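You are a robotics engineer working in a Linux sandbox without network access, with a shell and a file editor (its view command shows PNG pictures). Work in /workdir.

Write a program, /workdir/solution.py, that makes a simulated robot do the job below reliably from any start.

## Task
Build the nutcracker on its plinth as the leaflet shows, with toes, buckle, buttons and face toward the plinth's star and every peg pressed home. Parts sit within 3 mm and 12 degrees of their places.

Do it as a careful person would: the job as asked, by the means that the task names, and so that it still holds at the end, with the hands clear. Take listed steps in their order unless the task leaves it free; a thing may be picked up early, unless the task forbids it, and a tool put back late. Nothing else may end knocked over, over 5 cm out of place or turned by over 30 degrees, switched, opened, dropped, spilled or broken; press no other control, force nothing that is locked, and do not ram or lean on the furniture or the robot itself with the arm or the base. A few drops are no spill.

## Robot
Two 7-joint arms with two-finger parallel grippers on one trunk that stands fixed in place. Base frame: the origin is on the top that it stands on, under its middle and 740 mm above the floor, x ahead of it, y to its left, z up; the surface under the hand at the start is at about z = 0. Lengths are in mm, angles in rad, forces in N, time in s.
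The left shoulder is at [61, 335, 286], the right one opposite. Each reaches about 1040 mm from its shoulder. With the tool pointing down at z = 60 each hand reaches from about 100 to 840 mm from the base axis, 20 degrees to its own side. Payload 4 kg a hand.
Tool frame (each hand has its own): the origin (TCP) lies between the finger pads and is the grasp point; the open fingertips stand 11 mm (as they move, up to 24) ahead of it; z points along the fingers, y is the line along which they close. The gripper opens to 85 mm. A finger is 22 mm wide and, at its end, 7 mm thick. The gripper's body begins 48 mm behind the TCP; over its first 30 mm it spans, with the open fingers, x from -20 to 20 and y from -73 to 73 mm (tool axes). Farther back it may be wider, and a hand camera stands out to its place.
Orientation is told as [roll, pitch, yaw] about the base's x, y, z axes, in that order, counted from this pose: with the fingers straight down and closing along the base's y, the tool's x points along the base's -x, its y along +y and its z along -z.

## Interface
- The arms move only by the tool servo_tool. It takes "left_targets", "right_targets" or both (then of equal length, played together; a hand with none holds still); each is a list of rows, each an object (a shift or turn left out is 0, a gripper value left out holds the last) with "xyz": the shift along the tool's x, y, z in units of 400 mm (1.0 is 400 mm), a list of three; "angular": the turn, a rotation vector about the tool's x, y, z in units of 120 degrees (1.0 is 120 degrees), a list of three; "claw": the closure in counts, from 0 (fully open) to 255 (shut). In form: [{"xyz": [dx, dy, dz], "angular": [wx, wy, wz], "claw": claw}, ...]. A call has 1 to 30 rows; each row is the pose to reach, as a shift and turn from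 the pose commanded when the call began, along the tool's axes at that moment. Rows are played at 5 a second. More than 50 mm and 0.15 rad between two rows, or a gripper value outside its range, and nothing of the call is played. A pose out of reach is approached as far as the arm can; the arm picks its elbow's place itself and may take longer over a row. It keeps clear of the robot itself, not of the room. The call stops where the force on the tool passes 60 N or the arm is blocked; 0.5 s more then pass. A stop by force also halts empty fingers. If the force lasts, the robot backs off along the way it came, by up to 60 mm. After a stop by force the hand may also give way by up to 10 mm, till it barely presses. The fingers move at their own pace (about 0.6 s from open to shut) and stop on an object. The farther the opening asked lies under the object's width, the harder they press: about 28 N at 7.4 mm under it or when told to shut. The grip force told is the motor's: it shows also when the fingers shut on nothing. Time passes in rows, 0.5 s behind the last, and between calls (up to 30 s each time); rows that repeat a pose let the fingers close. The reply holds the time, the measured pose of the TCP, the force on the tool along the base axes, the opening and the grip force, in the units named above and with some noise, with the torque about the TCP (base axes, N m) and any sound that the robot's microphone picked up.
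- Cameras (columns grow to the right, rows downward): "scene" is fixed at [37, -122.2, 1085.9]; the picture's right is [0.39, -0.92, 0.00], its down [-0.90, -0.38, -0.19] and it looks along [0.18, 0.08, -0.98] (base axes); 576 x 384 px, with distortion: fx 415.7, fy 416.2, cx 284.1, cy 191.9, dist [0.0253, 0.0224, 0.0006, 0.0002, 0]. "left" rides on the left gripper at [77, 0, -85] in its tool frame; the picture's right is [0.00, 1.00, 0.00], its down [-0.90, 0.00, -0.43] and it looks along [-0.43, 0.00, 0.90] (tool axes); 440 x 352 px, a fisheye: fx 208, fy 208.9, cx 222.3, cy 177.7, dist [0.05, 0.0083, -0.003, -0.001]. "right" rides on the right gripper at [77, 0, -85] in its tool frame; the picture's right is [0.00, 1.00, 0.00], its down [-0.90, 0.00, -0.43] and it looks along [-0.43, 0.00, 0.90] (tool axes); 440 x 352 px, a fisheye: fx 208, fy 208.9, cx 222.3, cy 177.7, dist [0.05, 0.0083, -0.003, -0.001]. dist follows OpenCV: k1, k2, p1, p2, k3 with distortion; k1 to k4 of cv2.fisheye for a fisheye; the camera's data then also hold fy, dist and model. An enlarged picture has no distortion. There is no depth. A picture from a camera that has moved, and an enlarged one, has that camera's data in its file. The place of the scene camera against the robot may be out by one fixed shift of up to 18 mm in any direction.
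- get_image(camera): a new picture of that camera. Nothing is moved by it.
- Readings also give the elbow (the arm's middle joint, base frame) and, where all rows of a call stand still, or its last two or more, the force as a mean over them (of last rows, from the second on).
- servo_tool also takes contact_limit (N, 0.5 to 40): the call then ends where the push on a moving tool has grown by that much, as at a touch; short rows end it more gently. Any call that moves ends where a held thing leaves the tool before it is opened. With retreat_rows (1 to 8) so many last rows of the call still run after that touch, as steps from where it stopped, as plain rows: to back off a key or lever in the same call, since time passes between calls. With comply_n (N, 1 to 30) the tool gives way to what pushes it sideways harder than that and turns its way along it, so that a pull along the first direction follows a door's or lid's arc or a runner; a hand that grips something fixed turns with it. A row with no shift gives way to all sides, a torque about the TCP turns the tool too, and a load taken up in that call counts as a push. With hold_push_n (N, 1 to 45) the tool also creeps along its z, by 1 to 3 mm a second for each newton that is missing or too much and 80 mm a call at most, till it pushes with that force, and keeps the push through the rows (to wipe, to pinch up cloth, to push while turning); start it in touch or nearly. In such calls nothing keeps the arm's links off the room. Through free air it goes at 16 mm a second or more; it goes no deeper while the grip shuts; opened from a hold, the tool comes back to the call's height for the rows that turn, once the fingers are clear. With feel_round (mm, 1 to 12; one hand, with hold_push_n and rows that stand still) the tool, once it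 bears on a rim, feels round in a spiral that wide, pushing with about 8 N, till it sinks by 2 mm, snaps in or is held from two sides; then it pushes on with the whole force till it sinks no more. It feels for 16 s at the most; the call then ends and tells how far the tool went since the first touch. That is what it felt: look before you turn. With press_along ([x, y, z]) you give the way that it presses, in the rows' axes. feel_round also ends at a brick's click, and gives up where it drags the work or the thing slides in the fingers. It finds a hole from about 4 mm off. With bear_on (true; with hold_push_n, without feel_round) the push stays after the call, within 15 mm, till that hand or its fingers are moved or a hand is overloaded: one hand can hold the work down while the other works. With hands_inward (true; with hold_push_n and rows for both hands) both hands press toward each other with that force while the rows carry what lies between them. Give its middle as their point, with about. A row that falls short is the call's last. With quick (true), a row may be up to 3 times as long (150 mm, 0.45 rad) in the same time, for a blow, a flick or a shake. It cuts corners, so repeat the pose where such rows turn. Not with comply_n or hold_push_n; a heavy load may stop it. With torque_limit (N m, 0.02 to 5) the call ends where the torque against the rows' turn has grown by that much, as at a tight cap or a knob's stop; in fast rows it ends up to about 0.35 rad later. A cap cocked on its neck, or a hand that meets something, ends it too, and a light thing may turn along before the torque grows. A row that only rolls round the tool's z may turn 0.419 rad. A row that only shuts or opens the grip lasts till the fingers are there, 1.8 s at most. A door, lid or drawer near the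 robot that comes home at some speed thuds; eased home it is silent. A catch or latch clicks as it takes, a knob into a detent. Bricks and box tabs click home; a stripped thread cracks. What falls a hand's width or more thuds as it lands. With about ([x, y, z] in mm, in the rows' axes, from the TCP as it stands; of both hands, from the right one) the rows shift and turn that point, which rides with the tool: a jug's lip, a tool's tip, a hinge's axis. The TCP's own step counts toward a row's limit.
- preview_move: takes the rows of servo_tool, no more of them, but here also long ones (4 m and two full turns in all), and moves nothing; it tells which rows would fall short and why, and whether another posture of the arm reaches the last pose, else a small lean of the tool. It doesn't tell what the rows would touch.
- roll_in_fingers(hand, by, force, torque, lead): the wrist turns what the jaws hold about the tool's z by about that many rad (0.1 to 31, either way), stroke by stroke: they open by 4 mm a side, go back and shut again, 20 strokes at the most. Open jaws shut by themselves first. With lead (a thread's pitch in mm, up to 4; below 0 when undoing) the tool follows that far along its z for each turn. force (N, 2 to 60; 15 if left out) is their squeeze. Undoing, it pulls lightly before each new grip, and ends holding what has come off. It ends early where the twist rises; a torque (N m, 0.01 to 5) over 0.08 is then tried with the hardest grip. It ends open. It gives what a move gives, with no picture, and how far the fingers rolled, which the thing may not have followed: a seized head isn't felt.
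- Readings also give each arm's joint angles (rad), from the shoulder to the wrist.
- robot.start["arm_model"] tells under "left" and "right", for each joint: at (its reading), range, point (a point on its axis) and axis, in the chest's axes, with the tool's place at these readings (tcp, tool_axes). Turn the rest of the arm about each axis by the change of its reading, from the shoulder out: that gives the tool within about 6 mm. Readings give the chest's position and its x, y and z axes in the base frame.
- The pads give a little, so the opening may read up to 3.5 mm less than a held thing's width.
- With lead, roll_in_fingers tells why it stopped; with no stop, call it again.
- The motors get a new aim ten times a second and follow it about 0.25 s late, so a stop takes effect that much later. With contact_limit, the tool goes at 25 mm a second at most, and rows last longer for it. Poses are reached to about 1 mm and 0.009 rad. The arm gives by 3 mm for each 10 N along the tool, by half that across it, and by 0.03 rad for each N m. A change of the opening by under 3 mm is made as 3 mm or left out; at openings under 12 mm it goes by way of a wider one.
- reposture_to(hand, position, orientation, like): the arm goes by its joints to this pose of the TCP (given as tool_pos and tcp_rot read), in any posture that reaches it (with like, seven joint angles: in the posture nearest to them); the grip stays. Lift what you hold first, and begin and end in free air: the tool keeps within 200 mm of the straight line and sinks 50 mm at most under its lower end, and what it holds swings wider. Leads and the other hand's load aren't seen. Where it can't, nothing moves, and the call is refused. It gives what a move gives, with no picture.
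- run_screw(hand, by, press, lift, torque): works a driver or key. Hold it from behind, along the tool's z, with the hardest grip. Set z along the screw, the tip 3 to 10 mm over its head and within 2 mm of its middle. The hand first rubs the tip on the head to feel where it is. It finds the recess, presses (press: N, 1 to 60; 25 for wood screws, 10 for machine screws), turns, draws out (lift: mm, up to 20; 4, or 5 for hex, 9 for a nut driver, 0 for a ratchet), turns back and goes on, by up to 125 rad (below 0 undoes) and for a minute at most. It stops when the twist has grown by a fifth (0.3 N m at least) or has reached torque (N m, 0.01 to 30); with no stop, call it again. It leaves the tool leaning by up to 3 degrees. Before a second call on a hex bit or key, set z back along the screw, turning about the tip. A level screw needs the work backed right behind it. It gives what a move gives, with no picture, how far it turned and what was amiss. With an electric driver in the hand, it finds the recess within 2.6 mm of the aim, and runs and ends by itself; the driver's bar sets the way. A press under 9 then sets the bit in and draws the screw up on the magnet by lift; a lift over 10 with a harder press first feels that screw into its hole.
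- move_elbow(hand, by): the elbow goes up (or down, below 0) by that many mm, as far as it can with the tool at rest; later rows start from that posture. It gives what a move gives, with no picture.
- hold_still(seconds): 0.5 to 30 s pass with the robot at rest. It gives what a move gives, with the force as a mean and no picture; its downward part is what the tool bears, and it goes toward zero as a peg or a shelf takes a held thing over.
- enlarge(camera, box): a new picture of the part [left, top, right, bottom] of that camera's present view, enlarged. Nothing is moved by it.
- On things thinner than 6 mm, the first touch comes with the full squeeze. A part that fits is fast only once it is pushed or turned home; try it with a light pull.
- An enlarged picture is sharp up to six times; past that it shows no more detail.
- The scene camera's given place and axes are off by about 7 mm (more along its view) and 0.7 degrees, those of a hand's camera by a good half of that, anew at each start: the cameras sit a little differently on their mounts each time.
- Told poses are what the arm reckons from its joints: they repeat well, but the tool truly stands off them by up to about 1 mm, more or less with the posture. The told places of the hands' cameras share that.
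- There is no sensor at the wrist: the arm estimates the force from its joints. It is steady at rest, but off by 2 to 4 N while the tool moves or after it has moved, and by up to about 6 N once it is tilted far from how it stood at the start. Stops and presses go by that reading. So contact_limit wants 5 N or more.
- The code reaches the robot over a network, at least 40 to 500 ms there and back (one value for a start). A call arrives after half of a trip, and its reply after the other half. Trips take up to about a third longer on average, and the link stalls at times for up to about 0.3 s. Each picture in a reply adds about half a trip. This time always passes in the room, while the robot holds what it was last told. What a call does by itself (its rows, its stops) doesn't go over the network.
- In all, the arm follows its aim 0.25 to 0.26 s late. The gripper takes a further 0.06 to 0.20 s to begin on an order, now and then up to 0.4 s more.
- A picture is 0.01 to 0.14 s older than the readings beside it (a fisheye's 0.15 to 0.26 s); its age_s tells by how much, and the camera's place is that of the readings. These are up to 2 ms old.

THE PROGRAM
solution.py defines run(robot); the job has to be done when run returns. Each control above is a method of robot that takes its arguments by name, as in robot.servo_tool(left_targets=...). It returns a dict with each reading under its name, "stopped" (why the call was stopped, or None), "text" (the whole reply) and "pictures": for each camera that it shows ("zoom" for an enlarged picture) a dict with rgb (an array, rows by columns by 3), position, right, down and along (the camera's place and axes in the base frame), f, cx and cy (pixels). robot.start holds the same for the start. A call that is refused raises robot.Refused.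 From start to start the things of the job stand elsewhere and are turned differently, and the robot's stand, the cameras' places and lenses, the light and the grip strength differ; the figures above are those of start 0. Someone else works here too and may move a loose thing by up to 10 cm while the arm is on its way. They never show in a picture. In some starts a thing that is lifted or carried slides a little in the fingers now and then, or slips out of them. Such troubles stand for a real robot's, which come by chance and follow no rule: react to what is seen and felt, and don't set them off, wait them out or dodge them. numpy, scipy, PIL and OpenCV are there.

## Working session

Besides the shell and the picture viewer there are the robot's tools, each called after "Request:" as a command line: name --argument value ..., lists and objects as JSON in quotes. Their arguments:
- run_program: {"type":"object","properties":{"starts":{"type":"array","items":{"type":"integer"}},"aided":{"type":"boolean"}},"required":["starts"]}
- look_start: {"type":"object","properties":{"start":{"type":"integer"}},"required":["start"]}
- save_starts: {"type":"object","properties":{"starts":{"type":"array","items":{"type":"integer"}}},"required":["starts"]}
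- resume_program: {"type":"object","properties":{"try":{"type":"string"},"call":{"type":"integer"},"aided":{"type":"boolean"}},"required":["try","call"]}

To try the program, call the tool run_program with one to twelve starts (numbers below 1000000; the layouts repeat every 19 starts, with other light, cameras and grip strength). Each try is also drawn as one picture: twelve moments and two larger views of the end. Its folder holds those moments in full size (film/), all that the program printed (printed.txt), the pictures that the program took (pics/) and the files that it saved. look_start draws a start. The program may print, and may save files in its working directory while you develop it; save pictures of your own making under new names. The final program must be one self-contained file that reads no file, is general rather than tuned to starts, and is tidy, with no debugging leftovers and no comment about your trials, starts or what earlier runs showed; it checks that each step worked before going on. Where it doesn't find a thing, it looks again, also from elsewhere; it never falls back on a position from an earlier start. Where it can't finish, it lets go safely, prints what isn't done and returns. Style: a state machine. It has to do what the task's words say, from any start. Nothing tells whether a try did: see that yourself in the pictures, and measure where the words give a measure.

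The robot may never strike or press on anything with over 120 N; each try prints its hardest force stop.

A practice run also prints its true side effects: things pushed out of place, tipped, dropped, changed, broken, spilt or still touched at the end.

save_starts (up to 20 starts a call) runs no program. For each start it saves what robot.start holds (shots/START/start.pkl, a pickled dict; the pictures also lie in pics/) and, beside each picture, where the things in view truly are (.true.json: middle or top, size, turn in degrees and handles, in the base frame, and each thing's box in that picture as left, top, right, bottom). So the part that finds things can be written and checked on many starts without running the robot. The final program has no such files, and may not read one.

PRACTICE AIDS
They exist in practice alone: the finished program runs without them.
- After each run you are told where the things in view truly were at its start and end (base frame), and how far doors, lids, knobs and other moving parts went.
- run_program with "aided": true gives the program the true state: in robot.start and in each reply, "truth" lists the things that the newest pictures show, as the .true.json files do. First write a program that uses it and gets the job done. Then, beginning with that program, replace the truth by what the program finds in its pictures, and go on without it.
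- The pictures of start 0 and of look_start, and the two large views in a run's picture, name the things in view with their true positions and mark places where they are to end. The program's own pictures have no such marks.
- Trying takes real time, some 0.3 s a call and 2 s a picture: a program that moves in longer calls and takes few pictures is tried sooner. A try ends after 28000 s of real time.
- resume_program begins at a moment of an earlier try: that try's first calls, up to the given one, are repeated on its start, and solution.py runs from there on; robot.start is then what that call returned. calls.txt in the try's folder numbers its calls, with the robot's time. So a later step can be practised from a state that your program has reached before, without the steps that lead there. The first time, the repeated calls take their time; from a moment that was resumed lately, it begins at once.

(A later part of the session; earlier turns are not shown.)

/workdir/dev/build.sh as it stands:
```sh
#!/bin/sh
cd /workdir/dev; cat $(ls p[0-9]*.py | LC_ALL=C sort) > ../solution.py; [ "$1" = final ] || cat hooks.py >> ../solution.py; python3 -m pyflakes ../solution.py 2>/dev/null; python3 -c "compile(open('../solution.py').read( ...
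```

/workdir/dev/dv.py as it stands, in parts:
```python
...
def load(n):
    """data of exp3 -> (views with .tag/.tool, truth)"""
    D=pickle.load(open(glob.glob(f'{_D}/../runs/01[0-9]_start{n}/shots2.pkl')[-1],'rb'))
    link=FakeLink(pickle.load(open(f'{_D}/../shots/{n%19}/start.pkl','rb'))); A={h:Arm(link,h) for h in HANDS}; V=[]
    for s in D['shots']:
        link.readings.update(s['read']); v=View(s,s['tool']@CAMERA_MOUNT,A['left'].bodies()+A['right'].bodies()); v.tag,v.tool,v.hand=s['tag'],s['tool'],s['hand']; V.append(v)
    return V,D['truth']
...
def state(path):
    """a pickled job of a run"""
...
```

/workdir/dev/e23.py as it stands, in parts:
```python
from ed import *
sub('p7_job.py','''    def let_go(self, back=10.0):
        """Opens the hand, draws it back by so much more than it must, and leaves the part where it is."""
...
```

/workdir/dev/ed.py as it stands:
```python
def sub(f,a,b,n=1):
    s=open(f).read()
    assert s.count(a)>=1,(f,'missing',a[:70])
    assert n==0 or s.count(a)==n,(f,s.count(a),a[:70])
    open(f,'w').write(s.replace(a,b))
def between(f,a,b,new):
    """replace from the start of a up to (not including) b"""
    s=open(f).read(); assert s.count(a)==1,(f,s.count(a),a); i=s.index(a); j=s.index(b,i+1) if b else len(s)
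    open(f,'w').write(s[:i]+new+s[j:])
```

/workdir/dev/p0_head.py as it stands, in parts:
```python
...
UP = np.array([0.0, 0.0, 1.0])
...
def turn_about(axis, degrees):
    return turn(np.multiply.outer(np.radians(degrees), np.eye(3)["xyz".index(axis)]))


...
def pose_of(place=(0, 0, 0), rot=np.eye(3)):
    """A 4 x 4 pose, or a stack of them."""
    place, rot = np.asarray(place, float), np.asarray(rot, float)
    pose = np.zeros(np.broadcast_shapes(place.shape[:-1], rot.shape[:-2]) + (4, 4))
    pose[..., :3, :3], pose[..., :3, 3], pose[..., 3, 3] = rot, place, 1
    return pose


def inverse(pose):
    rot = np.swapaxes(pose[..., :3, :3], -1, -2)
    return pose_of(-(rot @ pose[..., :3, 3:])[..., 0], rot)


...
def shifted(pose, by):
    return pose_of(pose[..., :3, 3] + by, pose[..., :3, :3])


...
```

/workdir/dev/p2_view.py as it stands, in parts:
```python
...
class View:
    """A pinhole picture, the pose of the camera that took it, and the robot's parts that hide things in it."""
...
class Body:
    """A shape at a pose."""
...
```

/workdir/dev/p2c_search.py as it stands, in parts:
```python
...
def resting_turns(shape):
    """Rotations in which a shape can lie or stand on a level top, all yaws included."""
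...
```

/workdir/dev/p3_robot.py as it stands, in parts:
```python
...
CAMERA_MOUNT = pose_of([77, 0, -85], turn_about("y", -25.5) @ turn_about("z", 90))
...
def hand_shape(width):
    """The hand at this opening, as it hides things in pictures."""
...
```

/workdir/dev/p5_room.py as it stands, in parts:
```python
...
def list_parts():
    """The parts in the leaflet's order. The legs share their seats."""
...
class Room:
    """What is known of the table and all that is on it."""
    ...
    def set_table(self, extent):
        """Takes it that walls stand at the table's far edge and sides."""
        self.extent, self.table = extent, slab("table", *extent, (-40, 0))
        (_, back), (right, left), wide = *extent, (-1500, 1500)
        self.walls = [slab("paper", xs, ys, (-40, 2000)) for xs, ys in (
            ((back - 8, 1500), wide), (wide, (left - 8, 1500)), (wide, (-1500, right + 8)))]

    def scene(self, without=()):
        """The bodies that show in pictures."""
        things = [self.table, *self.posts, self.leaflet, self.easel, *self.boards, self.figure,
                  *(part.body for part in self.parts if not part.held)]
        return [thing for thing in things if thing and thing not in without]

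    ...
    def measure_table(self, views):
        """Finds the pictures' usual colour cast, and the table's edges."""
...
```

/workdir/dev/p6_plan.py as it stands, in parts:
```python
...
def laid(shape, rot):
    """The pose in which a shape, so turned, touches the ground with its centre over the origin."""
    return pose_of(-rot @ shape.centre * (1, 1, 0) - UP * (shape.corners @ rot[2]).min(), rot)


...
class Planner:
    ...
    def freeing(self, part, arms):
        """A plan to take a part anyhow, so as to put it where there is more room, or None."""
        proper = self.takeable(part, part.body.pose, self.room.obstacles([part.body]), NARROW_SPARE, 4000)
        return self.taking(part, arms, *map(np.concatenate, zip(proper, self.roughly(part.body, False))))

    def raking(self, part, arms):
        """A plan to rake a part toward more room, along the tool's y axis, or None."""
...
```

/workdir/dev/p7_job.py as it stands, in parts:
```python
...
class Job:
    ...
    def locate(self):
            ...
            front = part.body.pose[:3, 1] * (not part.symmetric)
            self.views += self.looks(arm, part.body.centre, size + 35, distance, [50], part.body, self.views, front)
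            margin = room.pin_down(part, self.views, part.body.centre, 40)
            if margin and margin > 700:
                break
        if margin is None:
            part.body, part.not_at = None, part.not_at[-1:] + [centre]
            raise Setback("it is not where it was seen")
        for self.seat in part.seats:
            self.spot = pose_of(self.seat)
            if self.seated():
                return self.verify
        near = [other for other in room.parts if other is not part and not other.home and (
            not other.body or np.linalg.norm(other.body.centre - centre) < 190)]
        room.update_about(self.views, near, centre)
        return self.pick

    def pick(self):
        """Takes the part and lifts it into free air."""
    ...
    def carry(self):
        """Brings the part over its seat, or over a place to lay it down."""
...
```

```bash
cd /workdir/dev; sed -n '/^class View/,/^def /p' p2_view.py | head -90; cat > t_ext.py <<'E'
from dv import *
import json
def views_of(run,count=8):
    V=[]
    for f in sorted(glob.glob(f'/workdir/runs/{run}/pics/???_zoom.png'))[:count]:
        d=json.load(open(f[:-3]+'json')); d['rgb']=np.array(Image.open(f).convert('RGB'))
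        cam=pose_of(d['position'],np.c_[d['right'],d['down'],d['along']])
        V.append((d,cam))
    return V
if __name__=='__main__':
  for run in sys.argv[1:]:
    print(run,sorted(os.listdir(f'/workdir/runs/{run}/pics'))[6:30:2]); break
E
python3 t_ext.py 039_start102; grep -h -A3 "TAKE_STOCK" ../runs/03[356]_*/log.txt | grep figure | cut -c1-28 | sort | uniq -c | sort -k4,4 -k6 | awk '{$1=$1}1' | tr '\n' ';'
```

```text
class View:
    """A pinhole picture, the pose of the camera that took it, and the robot's parts that hide things in it."""

    def __init__(self, picture, pose, hiders):
        self.rgb, self.pose, self.hiders = picture["rgb"], pose, hiders
        self.f, self.middle = picture["f"], np.array([picture["cx"], picture["cy"]])
        self.size = np.array(self.rgb.shape[1::-1])
        self.smooth = cv2.GaussianBlur(self.rgb.astype(np.float32), (0, 0), 0.8)
        self.chances, self.doubt = None, 1.0

    def bare_tones(self, scene):
        """Tones from where table or wood should show."""
        pixels = pixel_grid(self.size, 10)
        paint = self.cast(scene + self.hiders, pixels.reshape(-1, 2))[1]
        return tones_of(sample(self.smooth, pixels)).reshape(-1, 3)[paint <= PAINT["wood"]]

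    def develop(self, scene, usual):
        """Takes the colour cast out and tells the paints apart, at half size."""
        halved = sample(self.smooth, pixel_grid(self.size, 2))
        self.chances = paint_chances(tones_of(halved) - colour_cast(self.bare_tones(scene), usual))
        return self

    def chance_at(self, pixels, paints):
        column, row = np.moveaxis(np.clip((pixels + 0.5) // 2, 0, self.size // 2 - 1).astype(int), -1, 0)
        return self.chances[row, column, paints]

    def evidence(self, scene):
        """At half size: the log odds of each paint against what the scene puts there, and the scene's depth."""
        pixels, small = pixel_grid(self.size, 4), self.chances.shape[1::-1]
        depth, paint = (cv2.resize(np.float32(a).reshape(pixels.shape[:2]), small, interpolation=cv2.INTER_NEAREST)
                        for a in self.cast(scene + self.hiders, pixels.reshape(-1, 2))[:2])
        expected, around = np.zeros(paint.shape, np.float32), np.ones((3, 3), np.uint8)
        for k in np.unique(paint).astype(int):
            chance = self.chances[..., k] if k < PAINT["hand"] else np.maximum(self.chances[..., PAINT["white"]], 0.3)
            expected = np.maximum(expected, chance * cv2.dilate(np.uint8(paint == k), around))
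        depth = np.minimum(depth, cv2.erode(np.where(paint == PAINT["hand"], depth, np.inf), around, iterations=2))
        return np.log((self.chances + 0.05) / (expected[..., None] + 0.05)), depth

    @property
    def eye(self):
        return self.pose[:3, 3]

    def project(self, points):
        local = (points - self.eye) @ self.pose[:3, :3]
        return local[..., :2] * (self.f / np.maximum(local[..., 2:], 1.0)) + self.middle

    def rays(self, pixels):
        flat = (pixels - self.middle) / self.f
        return unit(np.concatenate([flat, np.ones_like(flat[..., :1])], -1)) @ self.pose[:3, :3].T

    def inside(self, pixels, margin=0):
        return np.all((pixels >= margin) & (pixels <= self.size - 1 - margin), -1)

    def cast(self, bodies, pixels):
        """Distance, paint, normal and body number of what is seen at these pixels."""
        rays, count = self.rays(pixels), len(pixels)
        depth, paint = np.full(count, np.inf), np.full(count, NOTHING)
        normal, owner = np.zeros((count, 3)), np.full(count, -1)
        for number, body in enumerate(bodies):
            to, rot = body.centre - self.eye, body.pose[:3, :3]
            near = np.nonzero(to @ to - (rays @ to) ** 2 < body.shape.radius ** 2)[0]
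            if len(near):
                d, p, n = body.shape.cast((self.eye - body.pose[:3, 3]) @ rot, rays[near] @ rot)
                first = d < depth[near]
                near = near[first]
                depth[near], paint[near], normal[near], owner[near] = d[first], p[first], n[first] @ rot.T, number
        return depth, paint, normal, owner


class Body:
    """A shape at a pose."""

    def __init__(self, shape, pose):
        self.shape, self.pose = shape, pose

    @property
    def centre(self):
        return carry(self.pose, self.shape.centre)


def visible_edges(view, body, others, step=1.2):
039_start102 ['005_zoom.json', '008_zoom.json', '012_zoom.json', '016_zoom.json', '019_zoom.json', '023_zoom.json', '026_zoom.json', '030_zoom.json', '034_zoom.json', '039_zoom.json', '043_zoom.json', '048_zoom.json']
1 [ -50. 655. -565. 715.];1 [ -50. 705. -695. 565.];2 [ -50. 705. -715. 565.];1 [ -50. 705. -655. 605.];2 [ -50. 705. -655. 615.];1 [ -50. 705. -665. 625.];1 [ -50. 705. -605. 665.];1 [ -50. 705. -615. 665.];1 [ -50. 705. -555. 705.];1 [ -50. 705. -565. 705.];1 [ -50. 715. -715. 555.];1 [ -50. 715. -705. 565.];2 [ -50. 745. -705. 555.];2 [ -50. 755. -705. 565.];1 [ -30. 755. -665. 605.];1 [ -50. 755. -645. 615.];2 [ -50. 755. -665. 615.];7 [ -50. 755. -655. 615.];1 [ -50. 755. -655. 625.];1 [ -50. 755. -605. 655.];1 [ -50. 755. -605. 665.];1 [ -50. 755. -555. 705.];2 [ -50. 755. -565. 715.];3 [ -50. 755. -555. 715.];1 [ -50. 755. -465. 805.];1 [ -50. 755. -455. 815.];1 [ -30. 765. -655. 615.];1 [ -50. 765. -655. 615.];13 [ -50. 765. -665. 615.];
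```

```bash
cd /workdir/dev; cat > t_wall.py <<'E'
from dv import *
from t_ext import views_of
job=state('035_start83/state557_pick.pkl'); part=job.part; room=job.room; pl=job.planner
V=[View(d,cam,[Body(hand_shape(85),cam@inverse(CAMERA_MOUNT))]) for d,cam in views_of('039_start102')]
r=Room(job.arms); r.measure_table(V); print('102 extent',r.extent.ravel())
z=np.array([0.927,-0.375,0]); side=np.array([0.375,0.927,0])
for left in (555,545):
    room.set_table(np.array([(-50,705.),(-695,left)])); roll=20
    face=side*np.cos(np.radians(roll))-UP*np.sin(np.radians(roll)); y=-face; rot=np.c_[np.cross(y,z),y,z]
    part.body.pose=pose_of(np.array([509,542,17.])-rot@part.shape.centre,rot)
    for f in (pl.plan,pl.freeing,pl.raking):
        p=f(part,job.arms); print(left,f.__name__,p and (p.cost,p.grasp['width'],p.pick.inner[:3,1:3].ravel()))
E
python3 t_wall.py; sed -n '/def find_figure/,/def follow/p' p5_room.py
```

```text
102 extent [ -50.  715. -715.  555.]
555 plan None
555 freeing (np.float64(11.683265651577518), np.float64(30.794561343817684), array([ 0.97,  0.22, -0.26,  0.84, -0.  , -0.5 ]))
555 raking (np.float64(24.991995712876466), np.float64(24.627847768707163), array([-0.87, -0.17, -0.5 ,  0.3 ,  0.  , -0.94]))
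545 plan None
545 freeing None
545 raking None
    def find_figure(self, views):
        """Finds the plinth with what is built on it; a bare one is told end from end by its holes."""
        shape, before, self.figure = self.figure.shape if self.figure else PLINTH, self.figure, None
        pose = self.find_large(views, shape, 25, turn_about("z", np.arange(0, 360, 20)), 0.5)
        if pose is None:
            self.figure = before
        elif shape is PLINTH:
            self.figure = self.best_by_holes(views, pose, [(PLINTH, 24, PLINTH_HOLES)])
        else:
            poses = [pose, pose @ pose_of(rot=turn_about("z", 180))]
            witness, slack = Witness(views, self.scene()), (6, 6, 0.3, 0.05, 0.05, 5)
            self.figure = max((judge(witness, self.scene(), shape, pose, slack) for pose in poses),
                              key=lambda trial: trial.score).body
        return pose is not None

    def find_furniture(self, views):
        """Finds the leaflet on its easel and the two boards, as far as they are not known yet."""
        if not self.leaflet:
            pose = self.find_large(views, LEAFLET, 40, turn_about("z", np.arange(-150, -29, 15)) @ LEAFLET_LEAN, 0.2)
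            if pose is not None:
                leaflet = Body(LEAFLET, pose)
                fit(copies(views), [leaflet], [(15, 15, 2, 0.5, 0.5, 4)], self.scene(), (25, 16, 10, 6, 3), (3, 0.1))
                yaw = np.degrees(np.arctan2(leaflet.pose[1, 0], leaflet.pose[0, 0]))
                self.leaflet = leaflet
                self.easel = Body(EASEL, pose_of(leaflet.pose[:3, 3] * (1, 1, 0), turn_about("z", yaw)))
        kinds = [(BODY_BOARD, 15, BODY_HOLES), (HEAD_BOARD, 15, HEAD_HOLES + ((95, 60), (-90, 60), (0, 60)))]
        for _ in range(2 - len(self.boards)):
            pose = self.find_large(views, BODY_BOARD, 40, turn_about("z", np.arange(0, 180, 15)))
            if pose is not None:
                left = [kind for kind in kinds if all(kind[0] is not board.shape for board in self.boards)]
                self.boards.append(self.best_by_holes(views, pose, left))

    def best_by_holes(self, views, pose, kinds):
        """Of these shapes at a pose or half a turn from it, the one whose holes do not show its paint."""
        plain = Body(Shape(kinds[0][0].solids[:1]), pose)
        seeing = copies(view for view in views if view.inside(view.project(plain.centre), -120))
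        fit(seeing, [plain], [(8, 8, 0.1, 0.01, 0.01, 4)], self.scene(), (12, 8, 5, 3, 2), (4, 0.1))
        choices, patch = [], grid_over((-3, 4), (-3, 4), 3).reshape(-1, 3)
        for (shape, top, holes), spin in itertools.product(kinds, (0, 180)):
            body, marks = Body(shape, plain.pose @ pose_of(rot=turn_about("z", spin))), []
            points = carry(body.pose, np.c_[holes, np.full(len(holes), top)][:, None] + patch)
            for view in seeing:
                pixels = view.project(points)
                shows = view.inside(pixels[:, 4]) & np.isinf(view.cast(view.hiders + self.posts, pixels[:, 4])[0])
                marks += list(np.maximum(1 - view.chance_at(pixels, plain.shape.solids[0].paint),
                                         view.chance_at(pixels, PAINT["hole"])).max(1)[shows] - 0.6)
            choices.append((sum(marks), body))
        return max(choices, key=lambda choice: choice[0])[1]

    def find_part(self, part, views, around=(0, 0, 0), within=np.inf, closely=False, shunned=()):
        """The likeliest poses of a part, anywhere or near a point but away from shunned spots,
        their scores and the mean score by area."""
        shape, witness = part.shape, Witness(views, self.scene([part.body]))
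        paints = np.bincount(shape.skin(200)[2], minlength=len(PAINTS))
        places, stands = grid_over(*self.extent, np.clip(shape.radius / 3, 6, 10)).reshape(-1, 3), self.stands(part)

        def wanted(points):
            return apart(points, shunned) & (np.linalg.norm((points - around)[:, :2], axis=1) < within)

        places, stands = places[wanted(places)], stands[wanted(carry(stands, shape.centre))]
        room_left = clearance([self.leaflet, *self.walls, *self.posts], places[:, None] + UP * 10, 0)
        places = places[room_left > (0 if closely else 10)]
        places[:, 2] = self.top_under(places)
        turns, heights = resting_turns(shape), resting_heights(shape)
        places = places[witness.standing_out(places + UP * heights.min(), np.nonzero(paints > 20)[0])]
        found = []
        if len(places):
            seeds = shifted(poses_at(shape, places, turns), UP * np.tile(heights, len(places))[:, None])
            found.append(witness.search(shape, seeds, np.array([4, 4, 2, 14, 14, 14]), 24 if closely else 12,
                                        self.settle, 12 if closely else 8))
        if part.body and np.isfinite(within) and not shunned:
            found.append(witness.search(shape, part.body.pose[None], np.array([2, 2, 2, 5, 5, 5]), rounds=8))
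        if len(stands):
            poses, scores = witness.search(shape, stands, np.array([1.5, 1.5, 0.7, 0.7, 0.7, 4]), 8, rounds=8)
            found.append((poses, scores * 1.08))
        if not found:
            return np.zeros((0, 4, 4)), np.zeros(0), 0.0
        poses, scores = (np.concatenate(column) for column in zip(*found))
        poses, scores = poses[np.argsort(-scores)], -np.sort(-scores)
        return poses, scores, scores[0] / max(witness.weigh(shape, poses[:1], 700)[1][0], shape.skin(200)[3] * 25)

    def find_parts(self, views, parts):
        """Roughly finds parts, the large ones first, and each once more with the others known."""
        for part in parts:
            part.body = None
        for part in sorted(parts, key=lambda part: -part.shape.skin(200)[3]) * 2:
            trial = self.best_trial(part, views)
            part.body = trial and trial.body
        self.presume_staff()

    def refit_board(self, board, views):
        fit(copies(views), [board], [(4, 4, 0.3, 0.02, 0.02, 1)], self.scene([board]), (8, 5, 3, 2, 1), (0.5, 0.1))

    def update_about(self, views, parts, point):
        """Corrects the poses of the boards and of these parts from close views of a point."""
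        for board in self.boards:
            if clearance([board], point[None, None], 0)[0] < FAR:
                self.refit_board(board, views)
        for part in parts:
            around, within = (part.body.centre, 40) if part.body else (point, 130)
            poses, _, quality = self.find_part(part, views, around, within)
            if quality > 1.5:
                scene = self.scene([part.body])
                trial = judge(Witness(views, scene), scene, part.shape, poses[0])
                part.body = trial.body if trial.share > 0.55 else part.body

    def sinking(self, body):
        """How deep a body lies in the table or a board, but for a peg in a hole."""
        points = carry(body.pose, body.shape.skin(200)[0])
        if body.pose[2, 2] > 0.99 and points[:, 2].min() > 0:
            return 0.0
        return max((self.top_under(points) - points[:, 2]).max(), 0.0)

    def merit(self, trial):
        return trial.score - 150 * max(self.sinking(trial.body) - 2, 0)

    def best_trial(self, part, views, around=(0, 0, 0), within=np.inf):
        """A part's likeliest pose, anywhere or near a point, fitted by its edges, or None if its paints are too faint.
        A glare, a shadow or another part, which has the paints but not the edges, is passed over."""
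        scene, trials, closely = self.scene([part.body]), [], np.isfinite(within)
        witness = Witness(views, scene)
        while len(trials) < 3 and all(trial.share < (0.3 if closely else 0.5) for trial in trials):
            poses, scores, quality = self.find_part(part, views, around, within, closely,
                                                    [trial.body.centre for trial in trials])
            if quality < 0.55:
                break
            poses = poses[distinct(part.shape, poses, scores, 4 if closely else 2, 3)]
            trials.append(max((judge(witness, scene, part.shape, pose) for pose in poses), key=self.merit))
        return max(trials, default=None, key=lambda trial: trial.share + min(trial.quality, 2) / 10
                   + 0.1 * apart(trial.body.centre[None], part.not_at)[0])

    def pin_down(self, part, views, around, within):
        """Finds a part's exact pose in close views. Returns by how much it beats the same pose
        upside down or back to front, or None if the part is not there."""
        best, scene = self.best_trial(part, views, around, within), self.scene([part.body])
        if not best:
            return None
        witness, middle = Witness(views, scene), pose_of(UP * part.shape.bulks[0][0][2])
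        halves = [turn_about(axis, 180) for axis in ("x" if part.symmetric else "xyz")]
        spins = [] if part.symmetric else list(turn_about("z", (45, 90, 135, 225, 270, 315)))
        for _ in range(3):
            rivals = [judge(witness, scene, part.shape, best.body.pose @ middle @ pose_of(rot=rot) @ inverse(middle))
                      for rot in halves + spins]
            margin = self.merit(best) - max(map(self.merit, rivals[:len(halves)]))
            if self.merit(best) >= max(map(self.merit, rivals)):
                break
            best = max(rivals, key=self.merit)
        if best.share < 0.4 or best.share + best.quality / 3 < 0.85:
            return None
        part.body = best.body
        return margin

    def follow(self, part, pose, views, scene):
```

```bash
cd /workdir/dev; cat > e24.py <<'E'
from ed import *
sub('p5_room.py','''    def scene(self, without=()):
''','''    def widen_table(self, body):
        """Moves the walls out as far as a part that lies at them shows them to be."""
        corners, (low, high) = carry(body.pose, body.shape.corners)[:, :2], self.extent.T
        self.set_table(np.c_[np.minimum(low, corners.min(0) - 6), np.maximum(high, corners.max(0) + 6)])

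    def scene(self, without=()):
''')
sub('p7_job.py','''        for self.seat in part.seats:
            self.spot = pose_of(self.seat)
''','''        room.widen_table(part.body)
        for self.seat in part.seats:
            self.spot = pose_of(self.seat)
''')
E
python3 e24.py; cat > t_wall2.py <<'E'
from dv import *
rng=np.random.default_rng(int(sys.argv[1])); where=sys.argv[2]
job=state('035_start83/state557_pick.pkl'); room=job.room; pl=job.planner
fresh={p.name:p for p in list_parts()}
job.part.body=None
for name in sys.argv[3:]:
    part=fresh[name.replace('_',' ')]; room.parts.append(part); out=[]
    for k in range(6):
        turns=resting_turns(part.shape); turns=turns[np.abs(turns[:,2,2])<0.45]; rot=turns[rng.integers(len(turns))]
        if k%2:
            a=np.degrees(np.arctan2(rot[1,2],rot[0,2])); rot=turn_about('z',-a+rng.choice([0,180])+rng.normal(0,12)+90*(where=='back'))@rot
        pose=laid(part.shape,rot); c=carry(pose,part.shape.corners).max(0)
        at={'left':(rng.uniform(200,620),565-c[1],0),'back':(707-c[0],rng.uniform(250,470),0),'corner':(707-c[0]-rng.uniform(0,30),565-c[1],0)}[where]
        part.body=Body(part.shape,shifted(pose,at)); room.set_table(np.array([(-50,705.),(-695,555)])); room.widen_table(part.body)
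        p=pl.freeing(part,job.arms); tag='F'
        if not p: p=pl.raking(part,job.arms); tag='R'
        out.append(f"{tag}{p.cost:.0f}/w{p.grasp['width']:.0f}" if p else f'NONE@{at[0]:.0f}')
    room.parts.pop(); print(where,name,' '.join(out),flush=True)
E
(timeout 560 python3 t_wall2.py 0 left head hat drum plume first_leg coat waist straight_arm > /tmp/w1.txt 2>&1 &  timeout 560 sh -c 'python3 t_wall2.py 1 back head hat drum plume first_leg; python3 t_wall2.py 2 corner head hat drum plume' > /tmp/w2.txt 2>&1; wait); cat /tmp/w1.txt /tmp/w2.txt
```

```text
left head F10/w37 F10/w51 F3/w35 F10/w51 F14/w50 F11/w52
left hat F5/w40 F11/w56 F3/w39 F11/w56 F4/w40 F12/w43
left drum F4/w30 F10/w38 F11/w30 F10/w39 F16/w30 F12/w38
left plume F15/w23 F20/w26 F56/w31 NONE@607 F11/w15 F36/w24
left first_leg F11/w22 F10/w30 F32/w75 F17/w73 F8/w32 F17/w62
left coat F13/w71 F11/w65 F9/w40 F6/w40 F11/w48 F19/w70
left waist F12/w42 F21/w35 F11/w32 F10/w28 F5/w59 F10/w28
left straight_arm F4/w18 F9/w18 F9/w15 F18/w18 F24/w63 F23/w61
back head F5/w35 F11/w52 F11/w53 F11/w53 F11/w52 F12/w50
back hat F11/w56 F11/w56 F6/w40 F12/w53 F4/w39 F12/w52
back drum F11/w38 F11/w39 F8/w30 F10/w37 F12/w40 F13/w36
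back plume F19/w23 F56/w30 F54/w30 F60/w32 F36/w26 F36/w24
back first_leg F4/w22 F12/w14 F5/w22 F13/w73 F6/w33 F11/w30
corner head R29/w42 F17/w31 F11/w20 F12/w53 R29/w42 F17/w33
corner hat F23/w39 F16/w35 F25/w35 F13/w56 F13/w42 F24/w40
corner drum F17/w24 F35/w32 F26/w34 NONE@675 F27/w40 F14/w30
corner plume NONE@682 NONE@689 NONE@686 NONE@688 NONE@682 NONE@680
```

```bash
cd /workdir; cat > dev/x_drag.py <<'E'
import numpy as np
from scipy.spatial.transform import Rotation
RISE=0.0
def run(robot):
    def tell(tag,r): print(tag,r['right_tool_pos'],r['right_force'],r['right_grip_width'],r.get('stopped'))
    r=robot.start; tell('start',r)
    up=(Rotation.from_euler('xyz',r['right_tcp_rot']).as_matrix()@np.diag([-1.,1,-1]))[2]
    if RISE: tell('rise',robot.servo_tool(right_targets=[dict(xyz=(up*RISE/400).tolist())]))
    tell('back',robot.servo_tool(right_targets=[dict(xyz=[0,0,-d*11.6/400]) for d in (1,2,3,4)]))
    tell('still',robot.hold_still(seconds=2))
E
cp dev/x_drag.py solution.py
```

```text
(no output)
```

Request:
resume_program --try "039_start106" --call 765

```text
start 106: the program ran to its end; ended at 1377 s after 2 calls; force stops 0; side effects: nutcracker hat is still touched; picture: runs/042_start106/film.png
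truly, at the start (base frame, mm): plinth middle [312.0, -14.0, 12.0], turned 10.0 degrees; belted waist middle [350.0, 180.0, 28.0], turned -93.0 degrees; bent arm middle [424.0, -249.0, 54.0], turned -87.0 degrees; straight arm middle [441.0, -315.0, 49.0], turned -87.0 degrees; long staff middle [447.0, -421.0, 96.0], turned -87.0 degrees; booted leg middle [251.0, 200.0, 11.0], turned 59.0 degrees; booted leg middle [308.0, 260.0, 46.0], turned -90.0 degrees; buttoned coat middle [423.0, 155.0, 34.0], turned -90.0 degrees; bearded head middle [623.0, 237.0, 17.0], turned 61.0 degrees; tall hat middle [317.0, -243.0, 31.0], turned -87.0 degrees; hat plume middle [258.0, -364.0, 8.0], turned -140.0 degrees; toy drum middle [176.0, -348.0, 18.0], turned 23.0 degrees; body board middle [373.0, 224.0, 8.0], turned -90.0 degrees; head board middle [382.0, -329.0, 37.0], turned -87.0 degrees; nutcracker leaflet middle [625.0, -35.0, 133.0], turned -90.0 degrees
truly, at the end (base frame, mm): plinth middle [312.0, -14.0, 12.0], turned 10.0 degrees; belted waist middle [311.0, -5.0, 102.0], turned 10.0 degrees; bent arm middle [285.0, -34.0, 140.0], turned 10.0 degrees; straight arm middle [346.0, -8.0, 136.0], turned 11.0 degrees; long staff middle [446.0, -421.0, 96.0], turned -87.0 degrees; booted leg middle [323.0, -5.0, 55.0], turned 9.0 degrees; booted leg middle [298.0, -10.0, 55.0], turned 9.0 degrees; buttoned coat middle [314.0, -13.0, 133.0], turned 10.0 degrees; bearded head middle [319.0, -25.0, 175.0], turned 11.0 degrees; tall hat middle [325.0, -37.0, 214.0], turned -136.0 degrees; hat plume middle [330.0, -47.0, 247.0], turned -81.0 degrees; toy drum middle [359.0, -28.0, 32.0], turned 5.0 degrees; nutcracker leaflet middle [625.0, -35.0, 133.0], turned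 -90.0 degrees; head board middle [382.0, -329.0, 37.0], turned -87.0 degrees; body board middle [373.0, 224.0, 8.0], turned -90.0 degrees
start [320.7, -19.6, 252.5] [-1.3, 2.2, -0.5] 26.5 None
back [343.5, -58.1, 244.4] [-1.5, 1.0, 8.8] 26.5 None
still [343.7, -58.5, 244.3] [-1.3, 0.2, 11.3] 26.5 None
```

```bash
cd /workdir; sed -i 's/^RISE=0.0/RISE=3.0/' solution.py
```

```text
(no output)
```

Request:
resume_program --try "039_start106" --call 765

```text
start 106: the program ran to its end; ended at 1378 s after 3 calls; force stops 0; side effects: none; picture: runs/043_start106/film.png
truly, at the start (base frame, mm): plinth middle [312.0, -14.0, 12.0], turned 10.0 degrees; belted waist middle [350.0, 180.0, 28.0], turned -93.0 degrees; bent arm middle [424.0, -249.0, 54.0], turned -87.0 degrees; straight arm middle [441.0, -315.0, 49.0], turned -87.0 degrees; long staff middle [447.0, -421.0, 96.0], turned -87.0 degrees; booted leg middle [251.0, 200.0, 11.0], turned 59.0 degrees; booted leg middle [308.0, 260.0, 46.0], turned -90.0 degrees; buttoned coat middle [423.0, 155.0, 34.0], turned -90.0 degrees; bearded head middle [623.0, 237.0, 17.0], turned 61.0 degrees; tall hat middle [317.0, -243.0, 31.0], turned -87.0 degrees; hat plume middle [258.0, -364.0, 8.0], turned -140.0 degrees; toy drum middle [176.0, -348.0, 18.0], turned 23.0 degrees; body board middle [373.0, 224.0, 8.0], turned -90.0 degrees; head board middle [382.0, -329.0, 37.0], turned -87.0 degrees; nutcracker leaflet middle [625.0, -35.0, 133.0], turned -90.0 degrees
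truly, at the end (base frame, mm): plinth middle [312.0, -14.0, 12.0], turned 10.0 degrees; belted waist middle [310.0, -2.0, 99.0], turned 10.0 degrees; bent arm middle [280.0, -20.0, 141.0], turned 10.0 degrees; straight arm middle [342.0, 4.0, 136.0], turned 10.0 degrees; long staff middle [446.0, -421.0, 96.0], turned -87.0 degrees; booted leg middle [323.0, -5.0, 55.0], turned 9.0 degrees; booted leg middle [298.0, -10.0, 55.0], turned 9.0 degrees; buttoned coat middle [310.0, -2.0, 131.0], turned 10.0 degrees; bearded head middle [310.0, -2.0, 175.0], turned 10.0 degrees; tall hat middle [310.0, -2.0, 216.0], turned -135.0 degrees; hat plume middle [310.0, -2.0, 251.0], turned -80.0 degrees; toy drum middle [359.0, -28.0, 32.0], turned 5.0 degrees; nutcracker leaflet middle [625.0, -35.0, 133.0], turned -90.0 degrees; head board middle [382.0, -329.0, 37.0], turned -87.0 degrees; body board middle [373.0, 224.0, 8.0], turned -90.0 degrees
start [320.7, -19.6, 252.5] [-1.3, 2.2, -0.5] 26.5 None
rise [320.7, -19.5, 255.4] [-1.3, 2.0, -2.6] 26.5 None
back [343.7, -58.9, 243.3] [-2.5, 1.9, -0.9] 26.5 None
still [343.4, -58.6, 243.4] [-2.5, 1.9, -0.9] 26.5 None
```

```bash
cd /workdir/dev; ./build.sh final; python3 lint.py; wc ../solution.py; head -60 ../solution.py
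```

```text
2578 ../solution.py
no docstring: ['head_solids']
long [] blank3 0
  2578  16971 141867 ../solution.py
"""Builds the wooden nutcracker on its plinth with two arms and their hand cameras.

Each thing is modelled by a few convex solids. Its pose is searched for by its paints, then fitted by its edges.
A planner chooses the hand and the grasp that suit both where a part lies and where it is to go. The state machine
at the end of this file takes the parts in the leaflet's order:

    survey > take_stock > choose > locate > pick > inspect > carry > align > insert > verify (> press) > choose ...

A part that cannot go straight to its seat goes by way of lay_down, pass_on, set_aside or rake.
A step that fails leads to recover, and from there to a new look. Lengths are in mm, forces in N.
"""
import collections
import contextlib
import copy
import functools
import itertools

import cv2
import numpy as np
from scipy.sparse.csgraph import dijkstra
from scipy.spatial import ConvexHull
from scipy.spatial.transform import Rotation

HANDS = ("left", "right")
UP = np.array([0.0, 0.0, 1.0])


# ---------------------------------------------------------------- rigid transforms

def unit(v):
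    v = np.asarray(v, float)
    return v / (np.linalg.norm(v, axis=-1, keepdims=True) + 1e-12)


def turn(rotvec):
    """The rotation matrix for a rotation vector (rad), or a stack of them."""
    return Rotation.from_rotvec(np.reshape(rotvec, (-1, 3))).as_matrix().reshape(np.shape(rotvec) + (3,))


def turn_about(axis, degrees):
    return turn(np.multiply.outer(np.radians(degrees), np.eye(3)["xyz".index(axis)]))


def rotvec_of(rot):
    return Rotation.from_matrix(rot.reshape(-1, 3, 3)).as_rotvec().reshape(rot.shape[:-1])


def pose_of(place=(0, 0, 0), rot=np.eye(3)):
    """A 4 x 4 pose, or a stack of them."""
    place, rot = np.asarray(place, float), np.asarray(rot, float)
    pose = np.zeros(np.broadcast_shapes(place.shape[:-1], rot.shape[:-2]) + (4, 4))
    pose[..., :3, :3], pose[..., :3, 3], pose[..., 3, 3] = rot, place, 1
    return pose


def inverse(pose):
    rot = np.swapaxes(pose[..., :3, :3], -1, -2)
    return pose_of(-(rot @ pose[..., :3, 3:])[..., 0], rot)
```

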